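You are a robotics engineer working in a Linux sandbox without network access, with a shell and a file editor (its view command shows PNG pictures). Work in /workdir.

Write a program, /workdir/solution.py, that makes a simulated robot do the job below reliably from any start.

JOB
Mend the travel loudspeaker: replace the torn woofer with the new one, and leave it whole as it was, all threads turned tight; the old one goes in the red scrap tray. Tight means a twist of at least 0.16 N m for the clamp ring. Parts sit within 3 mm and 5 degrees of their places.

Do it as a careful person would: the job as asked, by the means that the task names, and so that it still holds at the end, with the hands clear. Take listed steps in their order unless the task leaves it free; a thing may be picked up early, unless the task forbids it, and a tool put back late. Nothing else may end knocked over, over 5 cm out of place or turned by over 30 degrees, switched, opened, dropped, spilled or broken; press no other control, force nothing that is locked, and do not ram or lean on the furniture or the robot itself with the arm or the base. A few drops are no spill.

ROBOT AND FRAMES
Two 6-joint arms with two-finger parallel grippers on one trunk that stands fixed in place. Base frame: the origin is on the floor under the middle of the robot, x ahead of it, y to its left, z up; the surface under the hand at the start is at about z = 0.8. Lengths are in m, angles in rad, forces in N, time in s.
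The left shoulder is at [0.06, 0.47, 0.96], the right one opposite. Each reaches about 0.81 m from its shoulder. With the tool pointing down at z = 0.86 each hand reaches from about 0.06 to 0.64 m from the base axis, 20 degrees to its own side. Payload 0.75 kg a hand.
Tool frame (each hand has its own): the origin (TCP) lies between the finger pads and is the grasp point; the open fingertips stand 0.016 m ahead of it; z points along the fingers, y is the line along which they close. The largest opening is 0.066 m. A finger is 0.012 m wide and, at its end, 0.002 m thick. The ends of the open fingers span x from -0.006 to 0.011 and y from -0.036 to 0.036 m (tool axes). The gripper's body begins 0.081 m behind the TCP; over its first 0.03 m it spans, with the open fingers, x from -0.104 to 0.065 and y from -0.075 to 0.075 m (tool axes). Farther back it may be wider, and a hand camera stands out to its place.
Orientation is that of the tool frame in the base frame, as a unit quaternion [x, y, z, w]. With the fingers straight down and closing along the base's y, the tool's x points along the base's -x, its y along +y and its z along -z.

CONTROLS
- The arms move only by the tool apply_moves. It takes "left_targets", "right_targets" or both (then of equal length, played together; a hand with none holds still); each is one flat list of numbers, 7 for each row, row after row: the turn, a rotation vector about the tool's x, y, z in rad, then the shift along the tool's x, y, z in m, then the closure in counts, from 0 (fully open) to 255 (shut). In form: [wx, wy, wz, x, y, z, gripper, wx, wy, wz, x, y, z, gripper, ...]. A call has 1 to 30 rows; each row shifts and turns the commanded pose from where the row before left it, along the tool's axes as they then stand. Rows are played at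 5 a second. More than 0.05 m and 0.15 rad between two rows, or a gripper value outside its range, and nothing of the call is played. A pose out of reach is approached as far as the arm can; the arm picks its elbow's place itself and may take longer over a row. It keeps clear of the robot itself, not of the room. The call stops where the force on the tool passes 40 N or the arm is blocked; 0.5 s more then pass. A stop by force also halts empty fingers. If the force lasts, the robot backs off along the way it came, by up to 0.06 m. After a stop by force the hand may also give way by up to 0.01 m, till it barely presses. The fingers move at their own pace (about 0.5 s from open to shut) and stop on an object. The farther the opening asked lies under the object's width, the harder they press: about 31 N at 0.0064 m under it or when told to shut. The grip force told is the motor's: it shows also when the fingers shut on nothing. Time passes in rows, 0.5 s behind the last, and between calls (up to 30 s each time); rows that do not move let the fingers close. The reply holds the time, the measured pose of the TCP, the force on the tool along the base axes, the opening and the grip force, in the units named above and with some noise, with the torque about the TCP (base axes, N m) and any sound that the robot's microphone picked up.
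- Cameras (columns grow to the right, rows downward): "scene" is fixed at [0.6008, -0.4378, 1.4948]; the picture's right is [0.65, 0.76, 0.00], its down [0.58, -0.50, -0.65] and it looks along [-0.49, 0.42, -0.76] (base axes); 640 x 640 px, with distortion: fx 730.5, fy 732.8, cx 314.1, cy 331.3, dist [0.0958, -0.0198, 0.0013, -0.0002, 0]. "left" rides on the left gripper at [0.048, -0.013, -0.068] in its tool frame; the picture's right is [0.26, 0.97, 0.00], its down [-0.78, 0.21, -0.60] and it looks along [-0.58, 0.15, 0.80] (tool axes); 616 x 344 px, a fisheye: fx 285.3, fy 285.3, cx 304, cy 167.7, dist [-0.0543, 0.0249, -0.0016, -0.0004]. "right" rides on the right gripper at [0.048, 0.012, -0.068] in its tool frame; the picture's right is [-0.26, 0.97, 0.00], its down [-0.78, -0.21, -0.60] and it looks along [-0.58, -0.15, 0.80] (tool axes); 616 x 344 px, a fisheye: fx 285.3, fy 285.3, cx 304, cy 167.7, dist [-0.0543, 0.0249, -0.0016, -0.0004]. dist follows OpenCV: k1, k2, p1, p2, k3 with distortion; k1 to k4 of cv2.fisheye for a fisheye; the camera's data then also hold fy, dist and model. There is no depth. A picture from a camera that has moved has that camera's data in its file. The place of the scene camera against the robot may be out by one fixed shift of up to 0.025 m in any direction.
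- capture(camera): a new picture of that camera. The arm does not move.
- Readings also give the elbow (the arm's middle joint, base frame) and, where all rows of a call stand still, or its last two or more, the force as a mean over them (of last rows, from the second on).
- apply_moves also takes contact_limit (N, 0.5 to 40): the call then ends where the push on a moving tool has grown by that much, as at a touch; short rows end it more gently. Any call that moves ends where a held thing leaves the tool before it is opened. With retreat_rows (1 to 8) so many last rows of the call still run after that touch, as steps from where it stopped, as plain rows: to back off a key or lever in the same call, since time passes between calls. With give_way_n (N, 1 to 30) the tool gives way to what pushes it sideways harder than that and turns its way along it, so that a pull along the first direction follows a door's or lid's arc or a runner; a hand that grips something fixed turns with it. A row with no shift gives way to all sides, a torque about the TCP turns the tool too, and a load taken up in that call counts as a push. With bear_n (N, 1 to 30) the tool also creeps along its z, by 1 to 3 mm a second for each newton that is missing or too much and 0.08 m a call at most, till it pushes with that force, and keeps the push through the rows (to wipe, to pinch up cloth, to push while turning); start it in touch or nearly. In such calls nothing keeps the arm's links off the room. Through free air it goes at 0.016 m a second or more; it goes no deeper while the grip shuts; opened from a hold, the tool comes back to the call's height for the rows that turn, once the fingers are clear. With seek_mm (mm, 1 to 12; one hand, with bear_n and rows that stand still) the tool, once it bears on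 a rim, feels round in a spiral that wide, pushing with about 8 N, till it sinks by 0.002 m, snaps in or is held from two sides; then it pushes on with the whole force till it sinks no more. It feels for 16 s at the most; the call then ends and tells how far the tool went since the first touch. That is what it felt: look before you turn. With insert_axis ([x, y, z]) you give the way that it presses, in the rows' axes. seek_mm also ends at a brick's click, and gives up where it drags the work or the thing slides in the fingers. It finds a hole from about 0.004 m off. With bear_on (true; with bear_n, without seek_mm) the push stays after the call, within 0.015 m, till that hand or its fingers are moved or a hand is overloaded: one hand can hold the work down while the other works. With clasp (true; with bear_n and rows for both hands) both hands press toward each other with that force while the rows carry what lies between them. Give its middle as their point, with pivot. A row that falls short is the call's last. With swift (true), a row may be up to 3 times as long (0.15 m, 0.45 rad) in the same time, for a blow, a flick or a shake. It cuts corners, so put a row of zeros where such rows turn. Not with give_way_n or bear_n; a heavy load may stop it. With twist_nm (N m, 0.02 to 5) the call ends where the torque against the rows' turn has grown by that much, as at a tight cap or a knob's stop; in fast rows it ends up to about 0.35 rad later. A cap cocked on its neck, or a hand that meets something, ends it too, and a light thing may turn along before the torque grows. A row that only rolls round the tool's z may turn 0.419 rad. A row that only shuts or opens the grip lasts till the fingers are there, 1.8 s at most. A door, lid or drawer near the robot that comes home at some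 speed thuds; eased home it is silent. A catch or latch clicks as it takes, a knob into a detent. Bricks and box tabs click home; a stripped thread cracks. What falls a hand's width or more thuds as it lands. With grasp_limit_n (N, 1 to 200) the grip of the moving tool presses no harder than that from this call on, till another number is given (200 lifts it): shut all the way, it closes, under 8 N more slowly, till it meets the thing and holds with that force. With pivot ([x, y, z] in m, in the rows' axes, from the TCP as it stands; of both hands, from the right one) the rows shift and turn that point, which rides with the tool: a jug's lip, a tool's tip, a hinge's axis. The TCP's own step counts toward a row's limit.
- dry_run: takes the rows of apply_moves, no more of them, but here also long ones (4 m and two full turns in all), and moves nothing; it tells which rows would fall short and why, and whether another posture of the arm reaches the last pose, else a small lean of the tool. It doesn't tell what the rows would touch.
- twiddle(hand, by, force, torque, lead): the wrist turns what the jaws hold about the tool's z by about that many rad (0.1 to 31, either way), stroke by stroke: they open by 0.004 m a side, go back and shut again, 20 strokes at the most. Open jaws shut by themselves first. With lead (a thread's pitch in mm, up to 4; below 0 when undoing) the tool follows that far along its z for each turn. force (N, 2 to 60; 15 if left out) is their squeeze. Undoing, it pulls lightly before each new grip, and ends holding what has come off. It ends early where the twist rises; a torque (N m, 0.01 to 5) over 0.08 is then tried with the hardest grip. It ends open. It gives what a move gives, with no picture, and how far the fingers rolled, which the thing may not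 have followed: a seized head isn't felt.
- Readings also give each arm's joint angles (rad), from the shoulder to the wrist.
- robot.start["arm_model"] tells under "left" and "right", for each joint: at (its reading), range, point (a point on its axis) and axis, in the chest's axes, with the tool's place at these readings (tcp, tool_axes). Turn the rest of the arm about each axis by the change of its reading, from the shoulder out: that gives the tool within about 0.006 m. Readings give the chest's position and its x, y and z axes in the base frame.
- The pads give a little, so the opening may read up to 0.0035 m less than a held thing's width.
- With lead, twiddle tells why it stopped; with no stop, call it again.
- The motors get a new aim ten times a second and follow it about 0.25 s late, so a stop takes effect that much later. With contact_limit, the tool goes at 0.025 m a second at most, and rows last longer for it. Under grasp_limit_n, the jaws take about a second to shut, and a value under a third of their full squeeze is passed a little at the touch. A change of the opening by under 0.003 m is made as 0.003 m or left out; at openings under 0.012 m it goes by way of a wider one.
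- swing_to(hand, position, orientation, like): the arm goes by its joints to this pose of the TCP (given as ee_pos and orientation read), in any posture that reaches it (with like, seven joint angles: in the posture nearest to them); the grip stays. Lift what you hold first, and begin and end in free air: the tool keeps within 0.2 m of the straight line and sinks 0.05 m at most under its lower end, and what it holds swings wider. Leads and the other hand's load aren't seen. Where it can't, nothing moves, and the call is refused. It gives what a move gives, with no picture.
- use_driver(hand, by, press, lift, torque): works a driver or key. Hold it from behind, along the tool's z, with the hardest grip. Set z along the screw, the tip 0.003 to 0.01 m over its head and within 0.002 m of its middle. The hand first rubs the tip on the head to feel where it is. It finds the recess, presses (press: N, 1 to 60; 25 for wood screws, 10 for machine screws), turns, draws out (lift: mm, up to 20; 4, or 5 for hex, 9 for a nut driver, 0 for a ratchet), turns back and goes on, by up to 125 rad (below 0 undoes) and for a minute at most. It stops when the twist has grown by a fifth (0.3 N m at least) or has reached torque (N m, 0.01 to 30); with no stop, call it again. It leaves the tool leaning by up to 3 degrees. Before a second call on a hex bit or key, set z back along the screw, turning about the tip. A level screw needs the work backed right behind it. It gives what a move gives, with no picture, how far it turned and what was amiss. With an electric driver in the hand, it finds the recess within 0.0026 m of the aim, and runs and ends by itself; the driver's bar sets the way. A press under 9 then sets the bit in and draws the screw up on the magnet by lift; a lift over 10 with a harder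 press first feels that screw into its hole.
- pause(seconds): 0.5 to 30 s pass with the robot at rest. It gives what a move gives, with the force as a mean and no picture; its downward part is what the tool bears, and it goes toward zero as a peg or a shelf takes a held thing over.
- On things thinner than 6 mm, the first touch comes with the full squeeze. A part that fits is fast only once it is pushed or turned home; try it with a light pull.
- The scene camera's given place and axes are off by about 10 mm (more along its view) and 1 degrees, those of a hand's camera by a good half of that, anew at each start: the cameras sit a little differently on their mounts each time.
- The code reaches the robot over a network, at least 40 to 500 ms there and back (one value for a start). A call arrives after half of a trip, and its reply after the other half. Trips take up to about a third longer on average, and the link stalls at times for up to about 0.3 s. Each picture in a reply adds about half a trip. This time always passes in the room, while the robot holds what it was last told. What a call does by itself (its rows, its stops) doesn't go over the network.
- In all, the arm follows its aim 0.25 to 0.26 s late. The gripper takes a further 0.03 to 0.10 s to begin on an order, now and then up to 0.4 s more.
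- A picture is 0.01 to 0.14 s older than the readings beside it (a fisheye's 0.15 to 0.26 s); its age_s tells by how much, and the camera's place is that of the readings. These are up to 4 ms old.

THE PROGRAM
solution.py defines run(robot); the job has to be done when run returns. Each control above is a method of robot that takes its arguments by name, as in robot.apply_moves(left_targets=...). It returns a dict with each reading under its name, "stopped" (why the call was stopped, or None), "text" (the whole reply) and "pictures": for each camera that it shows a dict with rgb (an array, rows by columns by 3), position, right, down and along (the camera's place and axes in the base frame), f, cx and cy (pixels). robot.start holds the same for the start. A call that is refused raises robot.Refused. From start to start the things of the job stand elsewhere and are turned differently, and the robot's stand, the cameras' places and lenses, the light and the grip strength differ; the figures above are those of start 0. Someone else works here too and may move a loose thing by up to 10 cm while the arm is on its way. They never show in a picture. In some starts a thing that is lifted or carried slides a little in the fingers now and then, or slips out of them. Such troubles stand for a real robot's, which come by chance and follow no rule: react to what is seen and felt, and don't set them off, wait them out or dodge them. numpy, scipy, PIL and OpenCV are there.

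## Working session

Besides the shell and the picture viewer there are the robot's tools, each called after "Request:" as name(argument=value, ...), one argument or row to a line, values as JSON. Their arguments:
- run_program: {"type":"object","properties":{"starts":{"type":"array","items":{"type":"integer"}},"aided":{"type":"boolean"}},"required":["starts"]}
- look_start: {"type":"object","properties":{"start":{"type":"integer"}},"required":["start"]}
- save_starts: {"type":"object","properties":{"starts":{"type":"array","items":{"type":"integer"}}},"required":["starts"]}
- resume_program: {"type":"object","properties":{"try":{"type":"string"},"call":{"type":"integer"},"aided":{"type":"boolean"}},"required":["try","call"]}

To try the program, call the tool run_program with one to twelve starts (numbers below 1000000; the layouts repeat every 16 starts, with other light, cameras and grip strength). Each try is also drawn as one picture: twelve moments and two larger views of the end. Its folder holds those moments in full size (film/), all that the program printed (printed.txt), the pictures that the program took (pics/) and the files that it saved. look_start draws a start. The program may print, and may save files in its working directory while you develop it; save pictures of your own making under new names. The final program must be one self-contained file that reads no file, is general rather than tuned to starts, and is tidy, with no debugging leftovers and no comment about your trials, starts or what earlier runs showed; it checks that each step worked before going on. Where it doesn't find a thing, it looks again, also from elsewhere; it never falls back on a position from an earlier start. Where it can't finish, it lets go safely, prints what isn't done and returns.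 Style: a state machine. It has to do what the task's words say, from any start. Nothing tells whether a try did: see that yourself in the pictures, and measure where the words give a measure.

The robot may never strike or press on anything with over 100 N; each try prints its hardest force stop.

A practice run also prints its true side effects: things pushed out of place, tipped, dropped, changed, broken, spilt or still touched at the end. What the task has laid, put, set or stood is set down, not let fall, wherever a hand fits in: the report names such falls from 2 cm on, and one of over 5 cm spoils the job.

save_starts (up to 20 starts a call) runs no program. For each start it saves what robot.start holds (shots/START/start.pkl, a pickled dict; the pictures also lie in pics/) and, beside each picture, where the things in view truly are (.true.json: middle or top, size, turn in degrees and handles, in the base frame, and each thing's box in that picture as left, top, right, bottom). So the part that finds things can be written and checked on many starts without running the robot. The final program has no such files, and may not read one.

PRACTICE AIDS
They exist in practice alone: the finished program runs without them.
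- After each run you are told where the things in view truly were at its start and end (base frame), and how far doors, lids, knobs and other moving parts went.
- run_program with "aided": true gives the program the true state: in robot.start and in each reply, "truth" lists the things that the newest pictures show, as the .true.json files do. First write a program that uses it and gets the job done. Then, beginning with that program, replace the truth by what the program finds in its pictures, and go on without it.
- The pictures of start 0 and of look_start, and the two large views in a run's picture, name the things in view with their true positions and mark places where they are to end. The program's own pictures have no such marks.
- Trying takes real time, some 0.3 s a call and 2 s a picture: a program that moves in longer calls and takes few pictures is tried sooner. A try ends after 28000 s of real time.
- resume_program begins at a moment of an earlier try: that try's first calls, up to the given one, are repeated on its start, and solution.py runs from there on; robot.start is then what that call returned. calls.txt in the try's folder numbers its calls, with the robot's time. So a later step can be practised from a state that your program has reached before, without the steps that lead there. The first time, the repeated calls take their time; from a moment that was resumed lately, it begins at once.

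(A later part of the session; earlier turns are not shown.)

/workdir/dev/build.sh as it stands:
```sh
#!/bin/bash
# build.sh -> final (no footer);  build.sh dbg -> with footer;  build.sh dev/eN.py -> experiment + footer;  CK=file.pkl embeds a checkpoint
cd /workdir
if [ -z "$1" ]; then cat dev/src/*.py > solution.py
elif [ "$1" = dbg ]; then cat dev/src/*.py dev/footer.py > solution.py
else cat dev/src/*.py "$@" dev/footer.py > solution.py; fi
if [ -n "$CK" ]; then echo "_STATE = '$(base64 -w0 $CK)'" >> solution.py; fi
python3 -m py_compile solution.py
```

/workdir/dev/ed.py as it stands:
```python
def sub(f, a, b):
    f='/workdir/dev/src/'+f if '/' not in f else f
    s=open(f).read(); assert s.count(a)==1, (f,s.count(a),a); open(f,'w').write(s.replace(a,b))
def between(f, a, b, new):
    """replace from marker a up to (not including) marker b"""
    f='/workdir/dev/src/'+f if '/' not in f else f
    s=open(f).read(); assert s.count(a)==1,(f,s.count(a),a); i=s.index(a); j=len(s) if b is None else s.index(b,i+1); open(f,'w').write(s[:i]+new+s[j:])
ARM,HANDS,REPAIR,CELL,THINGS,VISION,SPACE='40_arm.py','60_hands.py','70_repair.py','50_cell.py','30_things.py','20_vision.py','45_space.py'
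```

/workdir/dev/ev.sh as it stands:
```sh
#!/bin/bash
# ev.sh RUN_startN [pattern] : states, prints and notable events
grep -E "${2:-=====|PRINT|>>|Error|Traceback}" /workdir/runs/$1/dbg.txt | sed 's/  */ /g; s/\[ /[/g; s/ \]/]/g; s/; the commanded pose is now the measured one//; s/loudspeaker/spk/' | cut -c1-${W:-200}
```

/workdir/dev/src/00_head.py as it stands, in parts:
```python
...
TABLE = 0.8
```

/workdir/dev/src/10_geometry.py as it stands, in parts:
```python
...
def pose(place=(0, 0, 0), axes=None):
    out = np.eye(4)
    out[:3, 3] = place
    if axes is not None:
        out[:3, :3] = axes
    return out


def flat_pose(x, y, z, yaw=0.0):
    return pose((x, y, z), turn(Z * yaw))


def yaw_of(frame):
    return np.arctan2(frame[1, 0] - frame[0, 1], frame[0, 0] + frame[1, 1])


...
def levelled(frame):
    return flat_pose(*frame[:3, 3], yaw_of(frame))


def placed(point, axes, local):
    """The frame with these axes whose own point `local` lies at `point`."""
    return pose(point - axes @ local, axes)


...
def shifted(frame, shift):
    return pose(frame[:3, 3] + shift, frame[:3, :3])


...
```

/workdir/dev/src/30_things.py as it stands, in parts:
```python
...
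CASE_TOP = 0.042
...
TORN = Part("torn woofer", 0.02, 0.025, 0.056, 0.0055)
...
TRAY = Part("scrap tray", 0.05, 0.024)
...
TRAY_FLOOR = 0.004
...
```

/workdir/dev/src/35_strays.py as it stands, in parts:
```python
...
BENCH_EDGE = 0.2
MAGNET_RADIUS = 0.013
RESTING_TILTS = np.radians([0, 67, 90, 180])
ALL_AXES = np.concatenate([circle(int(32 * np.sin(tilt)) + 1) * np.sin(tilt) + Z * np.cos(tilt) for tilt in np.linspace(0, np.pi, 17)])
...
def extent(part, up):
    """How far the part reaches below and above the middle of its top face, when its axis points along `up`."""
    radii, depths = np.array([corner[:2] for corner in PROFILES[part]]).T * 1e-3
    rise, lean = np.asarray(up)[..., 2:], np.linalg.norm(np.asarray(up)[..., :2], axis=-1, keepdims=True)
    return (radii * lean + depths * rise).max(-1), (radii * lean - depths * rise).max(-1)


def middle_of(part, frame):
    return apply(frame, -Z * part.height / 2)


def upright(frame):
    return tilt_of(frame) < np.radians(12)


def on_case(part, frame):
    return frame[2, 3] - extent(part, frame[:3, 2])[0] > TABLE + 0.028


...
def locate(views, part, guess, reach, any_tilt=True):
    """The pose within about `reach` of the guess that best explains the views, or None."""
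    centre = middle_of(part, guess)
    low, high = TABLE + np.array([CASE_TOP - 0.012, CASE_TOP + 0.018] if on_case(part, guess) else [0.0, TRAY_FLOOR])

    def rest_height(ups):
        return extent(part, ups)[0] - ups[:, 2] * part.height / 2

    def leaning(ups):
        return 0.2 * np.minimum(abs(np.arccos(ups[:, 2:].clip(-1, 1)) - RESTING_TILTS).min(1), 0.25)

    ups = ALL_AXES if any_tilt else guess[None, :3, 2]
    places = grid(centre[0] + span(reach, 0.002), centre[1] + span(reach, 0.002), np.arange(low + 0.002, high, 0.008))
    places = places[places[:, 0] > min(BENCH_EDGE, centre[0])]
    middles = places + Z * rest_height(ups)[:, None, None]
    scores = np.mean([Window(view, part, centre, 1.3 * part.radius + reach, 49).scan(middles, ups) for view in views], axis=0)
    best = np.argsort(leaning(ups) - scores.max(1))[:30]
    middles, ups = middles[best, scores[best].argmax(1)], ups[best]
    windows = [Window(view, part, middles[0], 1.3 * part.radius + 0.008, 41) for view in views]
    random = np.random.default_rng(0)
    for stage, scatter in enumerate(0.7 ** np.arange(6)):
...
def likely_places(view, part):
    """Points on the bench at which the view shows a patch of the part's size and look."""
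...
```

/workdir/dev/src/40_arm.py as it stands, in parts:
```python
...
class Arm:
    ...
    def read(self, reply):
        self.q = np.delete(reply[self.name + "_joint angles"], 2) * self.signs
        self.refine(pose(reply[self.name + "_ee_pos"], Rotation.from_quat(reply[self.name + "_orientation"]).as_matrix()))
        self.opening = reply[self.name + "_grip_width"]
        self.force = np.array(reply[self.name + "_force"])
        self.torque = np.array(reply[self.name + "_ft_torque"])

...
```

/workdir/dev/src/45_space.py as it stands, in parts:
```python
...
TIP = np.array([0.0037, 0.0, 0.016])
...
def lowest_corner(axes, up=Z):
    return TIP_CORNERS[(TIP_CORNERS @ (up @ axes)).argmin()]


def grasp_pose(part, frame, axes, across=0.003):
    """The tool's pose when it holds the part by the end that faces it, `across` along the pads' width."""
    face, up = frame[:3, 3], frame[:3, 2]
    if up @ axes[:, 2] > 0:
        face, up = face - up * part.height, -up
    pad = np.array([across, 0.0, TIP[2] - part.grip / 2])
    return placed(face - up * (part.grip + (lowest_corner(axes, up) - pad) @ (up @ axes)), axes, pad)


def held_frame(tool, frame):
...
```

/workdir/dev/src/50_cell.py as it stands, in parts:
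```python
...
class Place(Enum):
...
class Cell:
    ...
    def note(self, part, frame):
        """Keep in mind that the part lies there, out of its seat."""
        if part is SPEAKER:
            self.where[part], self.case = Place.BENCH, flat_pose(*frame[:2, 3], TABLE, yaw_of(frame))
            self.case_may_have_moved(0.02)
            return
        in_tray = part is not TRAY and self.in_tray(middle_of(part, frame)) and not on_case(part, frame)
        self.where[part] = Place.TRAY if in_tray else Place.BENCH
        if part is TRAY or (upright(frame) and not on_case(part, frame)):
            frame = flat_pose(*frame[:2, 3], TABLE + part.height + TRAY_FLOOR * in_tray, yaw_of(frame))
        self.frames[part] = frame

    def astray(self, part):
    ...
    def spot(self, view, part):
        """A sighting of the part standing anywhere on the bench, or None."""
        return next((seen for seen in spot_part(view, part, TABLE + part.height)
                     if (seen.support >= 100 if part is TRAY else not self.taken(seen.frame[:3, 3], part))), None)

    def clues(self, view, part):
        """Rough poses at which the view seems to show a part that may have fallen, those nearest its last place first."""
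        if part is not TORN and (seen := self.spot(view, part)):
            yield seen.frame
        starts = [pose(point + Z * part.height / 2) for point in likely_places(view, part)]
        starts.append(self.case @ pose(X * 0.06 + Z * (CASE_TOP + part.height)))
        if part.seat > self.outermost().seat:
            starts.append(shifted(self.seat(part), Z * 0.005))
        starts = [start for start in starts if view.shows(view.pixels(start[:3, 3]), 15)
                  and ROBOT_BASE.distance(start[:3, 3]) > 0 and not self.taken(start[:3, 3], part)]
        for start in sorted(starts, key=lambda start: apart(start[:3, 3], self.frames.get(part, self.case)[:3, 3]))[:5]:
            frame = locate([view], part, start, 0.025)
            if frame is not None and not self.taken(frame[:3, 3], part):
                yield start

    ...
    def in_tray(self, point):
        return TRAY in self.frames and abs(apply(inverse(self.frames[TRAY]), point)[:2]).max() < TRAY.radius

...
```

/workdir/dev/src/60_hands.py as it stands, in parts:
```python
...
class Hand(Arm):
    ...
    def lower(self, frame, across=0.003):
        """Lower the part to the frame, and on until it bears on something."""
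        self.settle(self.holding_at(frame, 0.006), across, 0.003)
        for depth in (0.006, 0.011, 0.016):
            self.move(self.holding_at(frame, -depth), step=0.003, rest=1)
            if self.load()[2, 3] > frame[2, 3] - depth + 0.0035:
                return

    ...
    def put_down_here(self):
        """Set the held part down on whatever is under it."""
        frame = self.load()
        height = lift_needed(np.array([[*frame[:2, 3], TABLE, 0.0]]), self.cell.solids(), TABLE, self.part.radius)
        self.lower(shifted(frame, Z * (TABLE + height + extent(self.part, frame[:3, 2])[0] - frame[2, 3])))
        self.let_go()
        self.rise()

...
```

```bash
cd /workdir; cat > /tmp/p1.py <<'EOF'
exec(open('/workdir/dev/ed.py').read())
S='35_strays.py'
sub(S,'''def on_case(part, frame):
    return frame[2, 3] - extent(part, frame[:3, 2])[0] > TABLE + 0.028
''','''def foot_of(part, frame):
    """The height of the part's lowest point."""
    return frame[2, 3] - extent(part, frame[:3, 2])[0]


def on_case(part, frame):
    return foot_of(part, frame) > TABLE + 0.028
''')
sub(S,'''    low, high = TABLE + np.array([CASE_TOP - 0.012, CASE_TOP + 0.018] if on_case(part, guess) else [0.0, TRAY_FLOOR])
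''','''    low, high = (TABLE + 0.03, TABLE + 0.06) if on_case(part, guess) else (foot_of(part, guess),) * 2
''')
sub(S,'''np.arange(low + 0.002, high, 0.008))''','''np.arange(low, high + 0.001, 0.007))''')
sub(S,'''    """The pose within about `reach` of the guess that best explains the views, or None."""''',
'''    """The pose within about `reach` of the guess, resting on what that rests on, that best explains the views; or None."""''')
sub(S,'MAGNET_RADIUS = 0.013\n','MAGNET_RADIUS = 0.0143     # as the fingers meet it, next to the basket\n')
sub(CELL,'''        in_tray = part is not TRAY and self.in_tray(middle_of(part, frame)) and not on_case(part, frame)
        self.where[part] = Place.TRAY if in_tray else Place.BENCH
        if part is TRAY or (upright(frame) and not on_case(part, frame)):
            frame = flat_pose(*frame[:2, 3], TABLE + part.height + TRAY_FLOOR * in_tray, yaw_of(frame))
        self.frames[part] = frame
''','''        self.where[part] = Place.BENCH
        if part is TRAY:
            frame = flat_pose(*frame[:2, 3], TABLE + TRAY.height, yaw_of(frame))
        elif not on_case(part, frame):
            frame = self.grounded(part, levelled(frame) if upright(frame) else frame)
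            if self.in_tray(middle_of(part, frame)):
                self.where[part] = Place.TRAY
        self.frames[part] = frame

    def grounded(self, part, frame):
        """The pose, raised or lowered so that the part rests on the bench or on the tray's floor."""
        return shifted(frame, Z * (TABLE + TRAY_FLOOR * self.in_tray(middle_of(part, frame)) - foot_of(part, frame)))
''')
sub(CELL,'''        starts = [pose(point + Z * part.height / 2) for point in likely_places(view, part)]''',
'''        starts = [self.grounded(part, pose(point)) for point in likely_places(view, part)]''')
sub(CELL,'''        if part is not TORN and (seen := self.spot(view, part)):
            yield seen.frame''','''        if part is not TORN and (seen := self.spot(view, part)):
            yield self.grounded(part, levelled(seen.frame))''')
sub(SPACE,'''    face, up = frame[:3, 3], frame[:3, 2]
    if up @ axes[:, 2] > 0:
        face, up = face - up * part.height, -up
    pad = np.array([across, 0.0, TIP[2] - part.grip / 2])
    return placed(face - up * (part.grip + (lowest_corner(axes, up) - pad) @ (up @ axes)), axes, pad)
''','''    face, up = frame[:3, 3], frame[:3, 2]
    if up @ axes[:, 2] > 0:
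        face, up = face - up * part.height, -up
    grip = part.grip if upright(frame) else max(part.grip, 0.0095)
    pad = np.array([across, 0.0, TIP[2] - grip / 2])
    return placed(face - up * (grip + (lowest_corner(axes, up) - pad) @ (up @ axes)), axes, pad)
''')
sub(HANDS,'''        self.lower(shifted(frame, Z * (TABLE + height + extent(self.part, frame[:3, 2])[0] - frame[2, 3])))''',
'''        self.lower(shifted(frame, Z * (TABLE + height - foot_of(self.part, frame))))''')
EOF
python3 /tmp/p1.py && CK=runs/057_start7/ck_0199_SEARCH.pkl dev/build.sh dbg && echo ok
```

```text
ok
```

Request:
resume_program(
  try="057_start7",
  call=199,
  aided=true,
)

```text
start 7: the program ran to its end; ended at 958 s after 341 calls; force stops 0; side effects: none; picture: runs/061_start7/film.png
truly, at the start (base frame, m): travel loudspeaker middle [0.281, -0.079, 0.824], turned -51.0 degrees; new woofer middle [0.247, -0.197, 0.812], turned 12.0 degrees; clamp ring middle [0.261, -0.055, 0.851], turned -51.0 degrees; round grille middle [0.261, -0.055, 0.852], turned -51.0 degrees; torn woofer middle [0.262, -0.055, 0.843], turned -51.0 degrees; red scrap tray top [0.29, 0.14, 0.804], turned -87.0 degrees; scrap tray middle [0.29, 0.14, 0.812], turned -87.0 degrees; index card middle [0.54, 0.165, 0.801], turned 0.0 degrees; fault note middle [0.61, 0.02, 0.802], turned -82.0 degrees; bottom cover middle [0.601, -0.1, 0.802], turned -88.0 degrees; rubber stamp middle [0.645, 0.135, 0.833], turned -90.0 degrees
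truly, at the end (base frame, m): travel loudspeaker middle [0.28, -0.079, 0.824], turned -52.0 degrees; new woofer middle [0.261, -0.055, 0.843], turned 1.0 degrees; clamp ring middle [0.261, -0.055, 0.851], turned -65.0 degrees; round grille middle [0.261, -0.055, 0.852], turned -55.0 degrees; torn woofer middle [0.292, 0.139, 0.816], turned -119.0 degrees; red scrap tray top [0.29, 0.14, 0.804], turned -87.0 degrees; screw tray middle [0.55, -0.405, 0.804], turned -90.0 degrees; battery link middle [0.574, -0.439, 0.804], turned -82.0 degrees; board screw middle [0.564, -0.359, 0.805], turned -90.0 degrees; right-channel speaker middle [0.652, -0.392, 0.805], turned -90.0 degrees; laptop middle [0.613, -0.7, 0.813], turned -90.0 degrees; port board middle [0.682, -0.542, 0.817], turned -90.0 degrees; scrap tray middle [0.29, 0.14, 0.812], turned -87.0 degrees; laptop lid middle [0.611, -0.7, 0.802], turned to -0.0 degrees (shut 0.0, open 125.0); index card middle [0.54, 0.165, 0.801], turned 0.0 degrees
truly, parts that move: laptop lid turns from 0 (shut) to 125 (open) degrees: -0 at the start, -0 to -0 on the way, -0 at the end; glue drying box lid turns from 0 (shut) to 100 (open) degrees: -0 at the start, -0 to -0 on the way, -0 at the end; glue drying box power key slides from 0 (shut) to 2 (open) mm: -0 at the start, -0 to -0 on the way, -0 at the end
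The loudspeaker is mended.
```

```bash
cd /workdir; W=220 dev/ev.sh 061_start7 | head -60
```

```text
[199 p0 t367] ===== SEARCH spk [281 -79 824] y-51 t0 | grille [329 13 810] y-60 t0 | ring [386 -60 808] y-15 t0 | torn [292 139 816] y-119 t0 | new [212 -144 812] y59 t180
[207 p4 t399] ===== STAND_UP spk [281 -79 824] y-51 t0 | grille [329 13 810] y-60 t0 | ring [386 -60 808] y-15 t0 | torn [292 139 816] y-119 t0 | new [212 -144 812] y59 t180
[229 p8 t444] ===== SEARCH spk [281 -79 824] y-51 t0 | grille [329 13 810] y-60 t0 | ring [386 -60 808] y-15 t0 | torn [292 139 816] y-119 t0 | new [360 -173 812] y29 t180
[235 p11 t457] ===== STAND_UP spk [281 -79 824] y-51 t0 | grille [329 13 810] y-60 t0 | ring [386 -60 808] y-15 t0 | torn [292 139 816] y-119 t0 | new [360 -173 812] y29 t180
[263 p15 t510] ===== SEARCH spk [281 -79 824] y-51 t0 | grille [329 13 810] y-60 t0 | ring [386 -60 808] y-15 t0 | torn [292 139 816] y-119 t0 | new [365 -173 817] y-25 t66
[269 p18 t523] ===== STAND_UP spk [281 -79 824] y-51 t0 | grille [329 13 810] y-60 t0 | ring [386 -60 808] y-15 t0 | torn [292 139 816] y-119 t0 | new [365 -173 817] y-25 t66
[291 p22 t564] ===== SEARCH spk [281 -79 824] y-51 t0 | grille [329 13 810] y-60 t0 | ring [386 -60 808] y-15 t0 | torn [292 139 816] y-119 t0 | new [362 -173 816] y-81 t67
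[297 p25 t576] ===== STAND_UP spk [281 -79 824] y-51 t0 | grille [329 13 810] y-60 t0 | ring [386 -60 808] y-15 t0 | torn [292 139 816] y-119 t0 | new [362 -173 816] y-81 t67
[319 p29 t620] ===== SEARCH spk [281 -79 824] y-51 t0 | grille [329 13 810] y-60 t0 | ring [386 -60 808] y-15 t0 | torn [292 139 816] y-119 t0 | new [360 -173 812] y-11 t0
[325 p32 t630] ===== INSERT spk [281 -79 824] y-51 t0 | grille [329 13 810] y-60 t0 | ring [386 -60 808] y-15 t0 | torn [292 139 816] y-119 t0 | new [360 -173 812] y-11 t0
[357 p38 t674] ===== SEAT_RING spk [281 -79 824] y-51 t0 | grille [329 13 810] y-60 t0 | ring [386 -60 808] y-15 t0 | torn [292 139 816] y-119 t0 | new [262 -54 843] y-3 t0
[390 p44 t714] ===== TIGHTEN spk [281 -79 824] y-51 t0 | grille [329 13 810] y-60 t0 | ring [262 -55 856] y-64 t0 | torn [292 139 816] y-119 t0 | new [262 -54 843] y-3 t0
[456 p52 t837] >> apply_moves ['stopped in row 17 (right hand): the torque grew by the amount asked']
[488 p55 t873] ===== FIT_GRILLE spk [281 -79 824] y-52 t0 | grille [329 13 810] y-60 t0 | ring [261 -55 851] y-65 t0 | torn [292 139 816] y-119 t0 | new [261 -55 843] y11 t0
[521 p61 t916] ===== PRESS_GRILLE spk [280 -79 824] y-52 t0 | grille [261 -54 854] y-55 t0 | ring [261 -55 851] y-65 t0 | torn [292 139 816] y-119 t0 | new [261 -55 843] y1 t0
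[533 p62 t938] >> apply_moves ['heard: snap']
[536 p63 t942] ===== CHECK spk [280 -79 824] y-52 t0 | grille [261 -55 852] y-55 t0 | ring [261 -55 851] y-65 t0 | torn [292 139 816] y-119 t0 | new [261 -55 843] y1 t0
[540 p64 t958] PRINT The spk is mended.
[540 p64 t958] ===== END spk [280 -79 824] y-52 t0 | grille [261 -55 852] y-55 t0 | ring [261 -55 851] y-65 t0 | torn [292 139 816] y-119 t0 | new [261 -55 843] y1 t0
```

```bash
cd /workdir; dev/build.sh dbg
```

```text
(no output)
```

Request:
run_program(
  starts=[0,2,9,10,12,13,14,15],
  aided=true,
)

```text
start 0: the program ran to its end; ended at 899 s after 600 calls; force stops 1, the hardest at 40 N; side effects: none; picture: runs/062_start0/film.png
truly, at the start (base frame, m): travel loudspeaker middle [0.365, -0.234, 0.824], turned -85.0 degrees; new woofer middle [0.265, -0.139, 0.812], turned -158.0 degrees; clamp ring middle [0.362, -0.203, 0.851], turned -85.0 degrees; round grille middle [0.362, -0.203, 0.852], turned -85.0 degrees; torn woofer middle [0.362, -0.203, 0.843], turned -85.0 degrees; red scrap tray top [0.319, 0.005, 0.804], turned -20.0 degrees; scrap tray middle [0.319, 0.005, 0.812], turned -20.0 degrees; index card middle [0.54, 0.115, 0.801], turned 0.0 degrees; screw tray middle [0.55, -0.455, 0.804], turned -90.0 degrees; fault note middle [0.61, -0.03, 0.802], turned -82.0 degrees; rubber stamp middle [0.645, 0.085, 0.833], turned -90.0 degrees; bottom cover middle [0.601, -0.15, 0.802], turned -88.0 degrees
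truly, at the end (base frame, m): travel loudspeaker middle [0.364, -0.215, 0.824], turned -68.0 degrees; new woofer middle [0.352, -0.186, 0.846], turned 134.0 degrees; clamp ring middle [0.352, -0.186, 0.855], turned -165.0 degrees; round grille middle [0.406, -0.083, 0.81], turned -150.0 degrees; torn woofer middle [0.319, 0.005, 0.816], turned -61.0 degrees; red scrap tray top [0.32, 0.006, 0.804], turned -20.0 degrees; screw tray middle [0.55, -0.455, 0.804], turned -90.0 degrees; battery link middle [0.574, -0.489, 0.804], turned -82.0 degrees; right-channel speaker middle [0.652, -0.442, 0.805], turned -90.0 degrees; port board middle [0.682, -0.592, 0.817], turned -90.0 degrees; laptop middle [0.613, -0.75, 0.813], turned -90.0 degrees
truly, parts that move: glue drying box power key slides from 0 (shut) to 2 (open) mm: -0 at the start, -0 to -0 on the way, -0 at the end
put the new woofer in: the new woofer stands elsewhere than planned for
set the clamp ring on its thread: the right arm was stopped in row 1 (right hand): the force on the tool passed its limit at 40 N (the readings are from after the stop)
turn the clamp ring tight: the clamp ring does not sit right
turn the clamp ring tight: the clamp ring does not sit right
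turn the clamp ring tight: the clamp ring does not sit right
turn the clamp ring tight: the clamp ring does not sit right
turn the clamp ring tight: the clamp ring does not sit right
turn the clamp ring tight: the clamp ring does not sit right
Not done: turn the clamp ring tight; set the grille on; press the grille home; check the work.

start 2: the program ran to its end; ended at 667 s after 385 calls; force stops 0; side effects: none; picture: runs/062_start2/film.png
truly, at the start (base frame, m): travel loudspeaker middle [0.403, -0.09, 0.824], turned -89.0 degrees; new woofer middle [0.324, -0.034, 0.812], turned -145.0 degrees; clamp ring middle [0.403, -0.059, 0.851], turned -89.0 degrees; round grille middle [0.403, -0.059, 0.852], turned -89.0 degrees; torn woofer middle [0.403, -0.059, 0.843], turned -89.0 degrees; red scrap tray top [0.32, 0.127, 0.804], turned 135.0 degrees; scrap tray middle [0.32, 0.127, 0.812], turned 135.0 degrees; index card middle [0.59, 0.215, 0.801], turned 0.0 degrees; screw tray middle [0.6, -0.355, 0.804], turned -90.0 degrees; fault note middle [0.66, 0.07, 0.802], turned -82.0 degrees; battery link middle [0.624, -0.389, 0.804], turned -82.0 degrees; rubber stamp middle [0.695, 0.185, 0.833], turned -90.0 degrees; bottom cover middle [0.651, -0.05, 0.802], turned -88.0 degrees
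truly, at the end (base frame, m): travel loudspeaker middle [0.402, -0.086, 0.824], turned -88.0 degrees; new woofer middle [0.401, -0.055, 0.843], turned -147.0 degrees; clamp ring middle [0.401, -0.055, 0.851], turned 52.0 degrees; round grille middle [0.401, -0.055, 0.852], turned -88.0 degrees; torn woofer middle [0.322, 0.126, 0.816], turned 30.0 degrees; red scrap tray top [0.32, 0.127, 0.804], turned 135.0 degrees; screw tray middle [0.6, -0.355, 0.804], turned -90.0 degrees; battery link middle [0.624, -0.389, 0.804], turned -82.0 degrees; laptop middle [0.663, -0.65, 0.813], turned -90.0 degrees; scrap tray middle [0.32, 0.127, 0.812], turned 135.0 degrees; index card middle [0.59, 0.215, 0.801], turned 0.0 degrees; laptop lid middle [0.661, -0.65, 0.802], turned to -0.0 degrees (shut 0.0, open 125.0); right-channel speaker middle [0.702, -0.342, 0.805], turned -90.0 degrees; port board middle [0.732, -0.492, 0.817], turned -90.0 degrees
truly, parts that move: laptop lid turns from 0 (shut) to 125 (open) degrees: -0 at the start, -0 to -0 on the way, -0 at the end; glue drying box power key slides from 0 (shut) to 2 (open) mm: -0 at the start, -0 to -0 on the way, -0 at the end
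set the clamp ring on its thread: the clamp ring is not where it was
The loudspeaker is mended.

start 9: the program ran to its end; ended at 750 s after 469 calls; force stops 0; side effects: none; picture: runs/062_start9/film.png
truly, at the start (base frame, m): travel loudspeaker middle [0.503, 0.066, 0.824], turned -94.0 degrees; new woofer middle [0.41, -0.142, 0.812], turned 23.0 degrees; clamp ring middle [0.505, 0.097, 0.851], turned -94.0 degrees; round grille middle [0.505, 0.097, 0.852], turned -94.0 degrees; torn woofer middle [0.505, 0.097, 0.843], turned -94.0 degrees; red scrap tray top [0.39, 0.19, 0.804], turned -87.0 degrees; scrap tray middle [0.39, 0.19, 0.812], turned -87.0 degrees; index card middle [0.64, 0.215, 0.801], turned 0.0 degrees
truly, at the end (base frame, m): travel loudspeaker middle [0.485, 0.077, 0.824], turned -96.0 degrees; new woofer middle [0.488, 0.107, 0.843], turned 99.0 degrees; clamp ring middle [0.488, 0.107, 0.851], turned -49.0 degrees; round grille middle [0.488, 0.107, 0.852], turned -95.0 degrees; torn woofer middle [0.392, 0.189, 0.816], turned -60.0 degrees; red scrap tray top [0.391, 0.189, 0.804], turned -87.0 degrees; scrap tray middle [0.391, 0.189, 0.812], turned -87.0 degrees; screw tray middle [0.65, -0.355, 0.804], turned -90.0 degrees; battery link middle [0.674, -0.389, 0.804], turned -82.0 degrees; laptop middle [0.713, -0.65, 0.813], turned -90.0 degrees
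truly, parts that move: glue drying box power key slides from 0 (shut) to 2 (open) mm: -0 at the start, -0 to -0 on the way, -0 at the end
put the new woofer in: the new woofer has moved
The loudspeaker is mended.

start 10: the program ran to its end; ended at 635 s after 370 calls; force stops 0; side effects: none; picture: runs/062_start10/film.png
truly, at the start (base frame, m): travel loudspeaker middle [0.297, -0.164, 0.824], turned -97.0 degrees; new woofer middle [0.456, -0.228, 0.812], turned 34.0 degrees; clamp ring middle [0.3, -0.133, 0.851], turned -97.0 degrees; round grille middle [0.3, -0.133, 0.852], turned -97.0 degrees; torn woofer middle [0.3, -0.133, 0.843], turned -97.0 degrees; red scrap tray top [0.427, -0.083, 0.804], turned 130.0 degrees; scrap tray middle [0.427, -0.083, 0.812], turned 130.0 degrees; screw tray middle [0.6, -0.505, 0.804], turned -90.0 degrees; battery link middle [0.624, -0.539, 0.804], turned -82.0 degrees; index card middle [0.59, 0.065, 0.801], turned 0.0 degrees; bottom cover middle [0.651, -0.2, 0.802], turned -88.0 degrees; right-channel speaker middle [0.702, -0.492, 0.805], turned -90.0 degrees; fault note middle [0.66, -0.08, 0.802], turned -82.0 degrees; star driver middle [0.825, -0.445, 0.872], turned -90.0 degrees
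truly, at the end (base frame, m): travel loudspeaker middle [0.295, -0.162, 0.824], turned -95.0 degrees; new woofer middle [0.298, -0.131, 0.843], turned 31.0 degrees; clamp ring middle [0.298, -0.131, 0.851], turned -133.0 degrees; round grille middle [0.298, -0.131, 0.852], turned -91.0 degrees; torn woofer middle [0.431, -0.084, 0.816], turned -89.0 degrees; red scrap tray top [0.428, -0.081, 0.804], turned 130.0 degrees; screw tray middle [0.6, -0.505, 0.804], turned -90.0 degrees; board screw middle [0.63, -0.463, 0.805], turned -10.0 degrees; battery link middle [0.624, -0.539, 0.804], turned -82.0 degrees; right-channel speaker middle [0.702, -0.492, 0.805], turned -90.0 degrees
truly, parts that move: glue drying box power key slides from 0 (shut) to 2 (open) mm: -0 at the start, -0 to -0 on the way, -0 at the end
The loudspeaker is mended.

start 12: the program ran to its end; ended at 639 s after 375 calls; force stops 0; side effects: none; picture: runs/062_start12/film.png
truly, at the start (base frame, m): travel loudspeaker middle [0.349, -0.016, 0.824], turned -83.0 degrees; new woofer middle [0.248, 0.019, 0.812], turned 157.0 degrees; clamp ring middle [0.345, 0.015, 0.851], turned -83.0 degrees; round grille middle [0.345, 0.015, 0.852], turned -83.0 degrees; torn woofer middle [0.345, 0.015, 0.843], turned -83.0 degrees; red scrap tray top [0.34, 0.14, 0.804], turned -87.0 degrees; scrap tray middle [0.34, 0.14, 0.812], turned -87.0 degrees; index card middle [0.59, 0.165, 0.801], turned 0.0 degrees; rubber stamp middle [0.695, 0.135, 0.833], turned -90.0 degrees; fault note middle [0.66, 0.02, 0.802], turned -82.0 degrees; bottom cover middle [0.651, -0.1, 0.802], turned -88.0 degrees; ink pad middle [0.75, 0.195, 0.805], turned -90.0 degrees
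truly, at the end (base frame, m): travel loudspeaker middle [0.347, -0.017, 0.824], turned -84.0 degrees; new woofer middle [0.345, 0.013, 0.843], turned 113.0 degrees; clamp ring middle [0.344, 0.013, 0.851], turned -25.0 degrees; round grille middle [0.344, 0.013, 0.852], turned -82.0 degrees; torn woofer middle [0.34, 0.137, 0.816], turned -60.0 degrees; red scrap tray top [0.341, 0.139, 0.804], turned -87.0 degrees; screw tray middle [0.6, -0.405, 0.804], turned -90.0 degrees; battery link middle [0.624, -0.439, 0.804], turned -82.0 degrees; scrap tray middle [0.341, 0.139, 0.812], turned -87.0 degrees; right-channel speaker middle [0.702, -0.392, 0.805], turned -90.0 degrees; laptop middle [0.663, -0.7, 0.813], turned -90.0 degrees; port board middle [0.732, -0.542, 0.817], turned -90.0 degrees
truly, parts that move: glue drying box power key slides from 0 (shut) to 2 (open) mm: -0 at the start, -0 to -0 on the way, -0 at the end
The loudspeaker is mended.

start 13: the program ran to its end; ended at 227 s after 121 calls; force stops 8, the hardest at 48 N; side effects: ts scrap was pushed out of place; ts grille is still touched; picture: runs/062_start13/film.png
truly, at the start (base frame, m): travel loudspeaker middle [0.495, -0.091, 0.824], turned -46.0 degrees; new woofer middle [0.378, -0.041, 0.812], turned 29.0 degrees; clamp ring middle [0.474, -0.068, 0.851], turned -46.0 degrees; round grille middle [0.474, -0.068, 0.852], turned -46.0 degrees; torn woofer middle [0.474, -0.068, 0.843], turned -46.0 degrees; red scrap tray top [0.475, 0.15, 0.804], turned 71.0 degrees; scrap tray middle [0.475, 0.15, 0.812], turned 71.0 degrees
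truly, at the end (base frame, m): travel loudspeaker middle [0.418, 0.078, 0.824], turned 66.0 degrees; new woofer middle [0.369, -0.039, 0.812], turned 37.0 degrees; clamp ring middle [0.406, 0.05, 0.851], turned 58.0 degrees; round grille middle [0.351, 0.474, 1.041], turned -93.0 degrees; torn woofer middle [0.406, 0.05, 0.843], turned 50.0 degrees; red scrap tray top [0.49, 0.2, 0.804], turned 61.0 degrees; scrap tray middle [0.49, 0.2, 0.812], turned 61.0 degrees; screw tray middle [0.7, -0.355, 0.804], turned -90.0 degrees
pull the grille off: the left arm was stopped in row 2 (left hand): the force on the tool passed its limit at 44 N (the readings are from after the stop)
set down what a hand holds: the left arm was stopped in row 12 (left hand): the force on the tool passed its limit at 48 N (the readings are from after the stop)
set down what a hand holds: the left arm was stopped in row 10 (left hand): the force on the tool passed its limit at 42 N (the readings are from after the stop)
set down what a hand holds: the left arm was stopped in row 12 (left hand): the force on the tool passed its limit at 43 N (the readings are from after the stop)
set down what a hand holds: the left arm was stopped in row 11 (left hand): the force on the tool passed its limit at 45 N (the readings are from after the stop)
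set down what a hand holds: the left arm was stopped in row 11 (left hand): the force on the tool passed its limit at 47 N (the readings are from after the stop)
set down what a hand holds: the left arm was stopped in row 11 (left hand): the force on the tool passed its limit at 46 N (the readings are from after the stop)
while drawing back: the left arm was stopped in row 12 (left hand): the force on the tool passed its limit at 44 N (the readings are from after the stop)
Not done: set down what a hand holds; unscrew the clamp ring; put the torn woofer in the scrap tray; put the new woofer in; set the clamp ring on its thread; turn the clamp ring tight; set the grille on; press the grille home; check the work.

start 14: the program ran to its end; ended at 1163 s after 502 calls; force stops 0; side effects: none; picture: runs/062_start14/film.png
truly, at the start (base frame, m): travel loudspeaker middle [0.432, 0.021, 0.824], turned -139.0 degrees; new woofer middle [0.494, -0.107, 0.812], turned -63.0 degrees; clamp ring middle [0.456, 0.042, 0.851], turned -139.0 degrees; round grille middle [0.456, 0.042, 0.852], turned -139.0 degrees; torn woofer middle [0.456, 0.042, 0.843], turned -139.0 degrees; red scrap tray top [0.39, 0.24, 0.804], turned -87.0 degrees; scrap tray middle [0.39, 0.24, 0.812], turned -87.0 degrees; index card middle [0.64, 0.265, 0.801], turned 0.0 degrees; fault note middle [0.71, 0.12, 0.802], turned -82.0 degrees; rubber stamp middle [0.745, 0.235, 0.833], turned -90.0 degrees; bottom cover middle [0.701, 0.0, 0.802], turned -88.0 degrees
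truly, at the end (base frame, m): travel loudspeaker middle [0.623, 0.086, 0.838], turned 43.0 degrees; clamp ring middle [0.593, 0.062, 0.816], turned 37.0 degrees; round grille middle [0.379, 0.124, 0.81], turned -149.0 degrees; torn woofer middle [0.388, 0.24, 0.816], turned -14.0 degrees; red scrap tray top [0.391, 0.239, 0.804], turned -87.0 degrees; scrap tray middle [0.391, 0.239, 0.812], turned -87.0 degrees; screw tray middle [0.65, -0.305, 0.804], turned -90.0 degrees; laptop middle [0.713, -0.6, 0.813], turned -90.0 degrees; index card middle [0.64, 0.265, 0.801], turned 0.0 degrees
truly, parts that move: glue drying box power key slides from 0 (shut) to 2 (open) mm: -0 at the start, -0 to -0 on the way, -0 at the end; laptop lid turns from 0 (shut) to 125 (open) degrees: -0 at the start, -0 to -0 on the way, -0 at the end; glue drying box lid turns from 0 (shut) to 100 (open) degrees: -0 at the start, -0 to -0 on the way, -0 at the end
set the clamp ring on its thread: the loudspeaker is not where it was
slide the speaker within reach: the loudspeaker is not where it was
slide the speaker within reach: the loudspeaker is not where it was
slide the speaker within reach: the loudspeaker is not where it was
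slide the speaker within reach: the clamp ring is not where it was
find a thing: the clamp ring is nowhere to be seen
find a thing: the clamp ring is nowhere to be seen
find a thing: the clamp ring is nowhere to be seen
find a thing: the clamp ring is nowhere to be seen
Not done: find a thing; slide the speaker within reach; set the clamp ring on its thread; turn the clamp ring tight; set the grille on; press the grille home; slide the speaker back; check the work.

start 15: the program ran to its end; ended at 798 s after 540 calls; force stops 0; side effects: none; picture: runs/062_start15/film.png
truly, at the start (base frame, m): travel loudspeaker middle [0.357, -0.253, 0.824], turned -103.0 degrees; new woofer middle [0.253, -0.205, 0.812], turned 77.0 degrees; clamp ring middle [0.364, -0.223, 0.851], turned -103.0 degrees; round grille middle [0.364, -0.223, 0.852], turned -103.0 degrees; torn woofer middle [0.364, -0.223, 0.843], turned -103.0 degrees; red scrap tray top [0.335, 0.01, 0.804], turned -33.0 degrees; screw tray middle [0.55, -0.455, 0.804], turned -90.0 degrees; battery link middle [0.574, -0.489, 0.804], turned -82.0 degrees
truly, at the end (base frame, m): travel loudspeaker middle [0.352, -0.25, 0.824], turned -111.0 degrees; new woofer middle [0.363, -0.221, 0.843], turned 171.0 degrees; clamp ring middle [0.363, -0.221, 0.851], turned -19.0 degrees; round grille middle [0.363, -0.221, 0.852], turned -111.0 degrees; torn woofer middle [0.337, 0.012, 0.816], turned -89.0 degrees; red scrap tray top [0.336, 0.011, 0.804], turned -33.0 degrees; screw tray middle [0.55, -0.455, 0.804], turned -90.0 degrees; right-channel speaker middle [0.652, -0.442, 0.805], turned -90.0 degrees; port board middle [0.682, -0.592, 0.817], turned -90.0 degrees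; laptop middle [0.613, -0.75, 0.813], turned -90.0 degrees
truly, parts that move: glue drying box power key slides from 0 (shut) to 2 (open) mm: -0 at the start, -0 to -0 on the way, -0 at the end
turn the clamp ring tight: the clamp ring doesn't show between the fingers
turn the clamp ring tight: the clamp ring doesn't show between the fingers
turn the clamp ring tight: the clamp ring doesn't show between the fingers
turn the clamp ring tight: the clamp ring doesn't show between the fingers
turn the clamp ring tight: the fingers have not closed on the clamp ring
The loudspeaker is mended.
```

```bash
cd /workdir; W=230 dev/ev.sh 062_start0 '=====|PRINT|>>|judge|identify' | head -70
```

```text
[2 p0 t2] ===== SEARCH spk [365 -234 824] y-85 t0 | grille [362 -203 852] y-85 t0 | ring [362 -203 851] y-85 t0 | torn [362 -203 843] y-85 t0 | new [265 -139 812] y-158 t0
[3 p1 t2] ===== CALIBRATE spk [365 -234 824] y-85 t0 | grille [362 -203 852] y-85 t0 | ring [362 -203 851] y-85 t0 | torn [362 -203 843] y-85 t0 | new [265 -139 812] y-158 t0
[19 p7 t49] ===== SLIDE spk [365 -234 824] y-85 t0 | grille [362 -203 852] y-85 t0 | ring [362 -203 851] y-85 t0 | torn [362 -203 843] y-85 t0 | new [265 -139 812] y-158 t0
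[34 p10 t72] ===== PULL_GRILLE spk [356 -213 824] y-86 t0 | grille [354 -182 852] y-86 t0 | ring [354 -182 851] y-86 t0 | torn [354 -182 843] y-86 t0 | new [265 -139 812] y-158 t0
[58 p13 t115] >> apply_moves ['heard: pop']
[76 p15 t157] ===== UNSCREW spk [356 -212 824] y-85 t0 | grille [406 -83 810] y-150 t0 | ring [354 -181 851] y-85 t0 | torn [354 -181 843] y-85 t0 | new [265 -139 812] y-158 t0
[160 p27 t314] ===== SCRAP spk [357 -212 824] y-85 t0 | grille [406 -83 810] y-150 t0 | ring [272 -220 808] y-47 t0 | torn [354 -181 843] y-85 t0 | new [265 -139 812] y-158 t0
[183 p32 t348] ===== INSERT spk [357 -212 824] y-85 t0 | grille [406 -83 810] y-150 t0 | ring [272 -220 808] y-47 t0 | torn [319 5 816] y-61 t0 | new [265 -139 812] y-158 t0
[185 p33 t353] PRINT put the new woofer in: the new woofer stands elsewhere than planned for
[189 p33 t357] ===== INSERT spk [357 -212 824] y-85 t0 | grille [406 -83 810] y-150 t0 | ring [272 -220 808] y-47 t0 | torn [319 5 816] y-61 t0 | new [318 -94 812] y-157 t0
[221 p39 t400] judge new woofer [-0.4 0.4 -0.2] 0.5
[221 p39 t400] ===== SEAT_RING spk [357 -212 824] y-85 t0 | grille [406 -83 810] y-150 t0 | ring [272 -220 808] y-47 t0 | torn [319 5 816] y-61 t0 | new [355 -181 843] y-104 t0
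[249 p44 t436] >> apply_moves ['stopped in row 1 (right hand): the force on the tool passed its limit at 40 N (the readings are from after the stop)']
[249 p44 t436] PRINT set the clamp ring on its thread: the right arm was stopped in row 1 (right hand): the force on the tool passed its limit at 40 N (the readings are from after the stop)
[256 p44 t443] ===== SEARCH spk [369 -216 824] y-67 t0 | grille [406 -83 810] y-150 t0 | ring [356 -188 856] y-48 t0 | torn [319 5 816] y-61 t0 | new [356 -188 846] y-119 t8
[262 p47 t455] identify clamp ring 2 [359.4 -177. 864.] (array([361.1, -184. , 857.2]), 1) | [' ring [356 -188 856] y-48 t0 ']
[262 p47 t455] judge clamp ring [0.6 -0.4 6.2] 1.2
[262 p47 t455] ===== TIGHTEN spk [369 -216 824] y-67 t0 | grille [406 -83 810] y-150 t0 | ring [356 -188 856] y-48 t0 | torn [319 5 816] y-61 t0 | new [356 -188 846] y-119 t8
[279 p49 t484] >> apply_moves ['stopped in row 3 (right hand): the torque grew by the amount asked']
[327 p53 t544] >> apply_moves ['stopped in row 2 (right hand): the torque grew by the amount asked']
[352 p56 t576] judge clamp ring [-0.2 -0.6 4.8] 0.2
[352 p56 t576] PRINT turn the clamp ring tight: the clamp ring does not sit right
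[356 p56 t580] ===== TIGHTEN spk [367 -217 824] y-68 t0 | grille [406 -83 810] y-150 t0 | ring [355 -188 856] y-111 t0 | torn [319 5 816] y-61 t0 | new [354 -188 846] y-171 t8
[374 p58 t607] >> apply_moves ['stopped in row 3 (right hand): the torque grew by the amount asked']
[402 p61 t640] judge clamp ring [-0.2 -0.5 4.6] 0.2
[402 p61 t640] PRINT turn the clamp ring tight: the clamp ring does not sit right
[406 p61 t645] ===== TIGHTEN spk [365 -217 824] y-70 t0 | grille [406 -83 810] y-150 t0 | ring [354 -188 855] y-128 t0 | torn [319 5 816] y-61 t0 | new [353 -188 846] y171 t8
[423 p63 t669] >> apply_moves ['stopped in row 2 (right hand): the torque grew by the amount asked']
[447 p66 t700] judge clamp ring [-0.1 -0.5 4.7] 0.4
[447 p66 t700] PRINT turn the clamp ring tight: the clamp ring does not sit right
[451 p66 t704] ===== TIGHTEN spk [364 -216 824] y-70 t0 | grille [406 -83 810] y-150 t0 | ring [354 -187 855] y-137 t0 | torn [319 5 816] y-61 t0 | new [353 -187 846] y162 t8
[469 p68 t730] >> apply_moves ['stopped in row 3 (right hand): the torque grew by the amount asked']
[497 p71 t764] judge clamp ring [-0.1 -0.5 4.7] 0.4
[497 p71 t764] PRINT turn the clamp ring tight: the clamp ring does not sit right
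[501 p71 t769] ===== TIGHTEN spk [361 -216 824] y-74 t0 | grille [406 -83 810] y-150 t0 | ring [353 -186 855] y-149 t0 | torn [319 5 816] y-61 t0 | new [352 -186 846] y151 t8
[519 p73 t794] >> apply_moves ['stopped in row 2 (right hand): the torque grew by the amount asked']
[547 p76 t829] judge clamp ring [-0.1 -0.5 4.7] 0.4
[547 p76 t829] PRINT turn the clamp ring tight: the clamp ring does not sit right
[551 p76 t834] ===== TIGHTEN spk [361 -216 824] y-73 t0 | grille [406 -83 810] y-150 t0 | ring [352 -186 855] y-162 t0 | torn [319 5 816] y-61 t0 | new [352 -186 846] y137 t8
[570 p78 t860] >> apply_moves ['stopped in row 2 (right hand): the torque grew by the amount asked']
[595 p81 t891] judge clamp ring [-0.1 -0.6 4.7] 0.6
[595 p81 t891] PRINT turn the clamp ring tight: the clamp ring does not sit right
[600 p81 t899] PRINT Not done: turn the clamp ring tight; set the grille on; press the grille home; check the work.
[600 p81 t899] ===== END spk [364 -215 824] y-68 t0 | grille [406 -83 810] y-150 t0 | ring [352 -186 855] y-165 t0 | torn [319 5 816] y-61 t0 | new [352 -186 846] y134 t8
```

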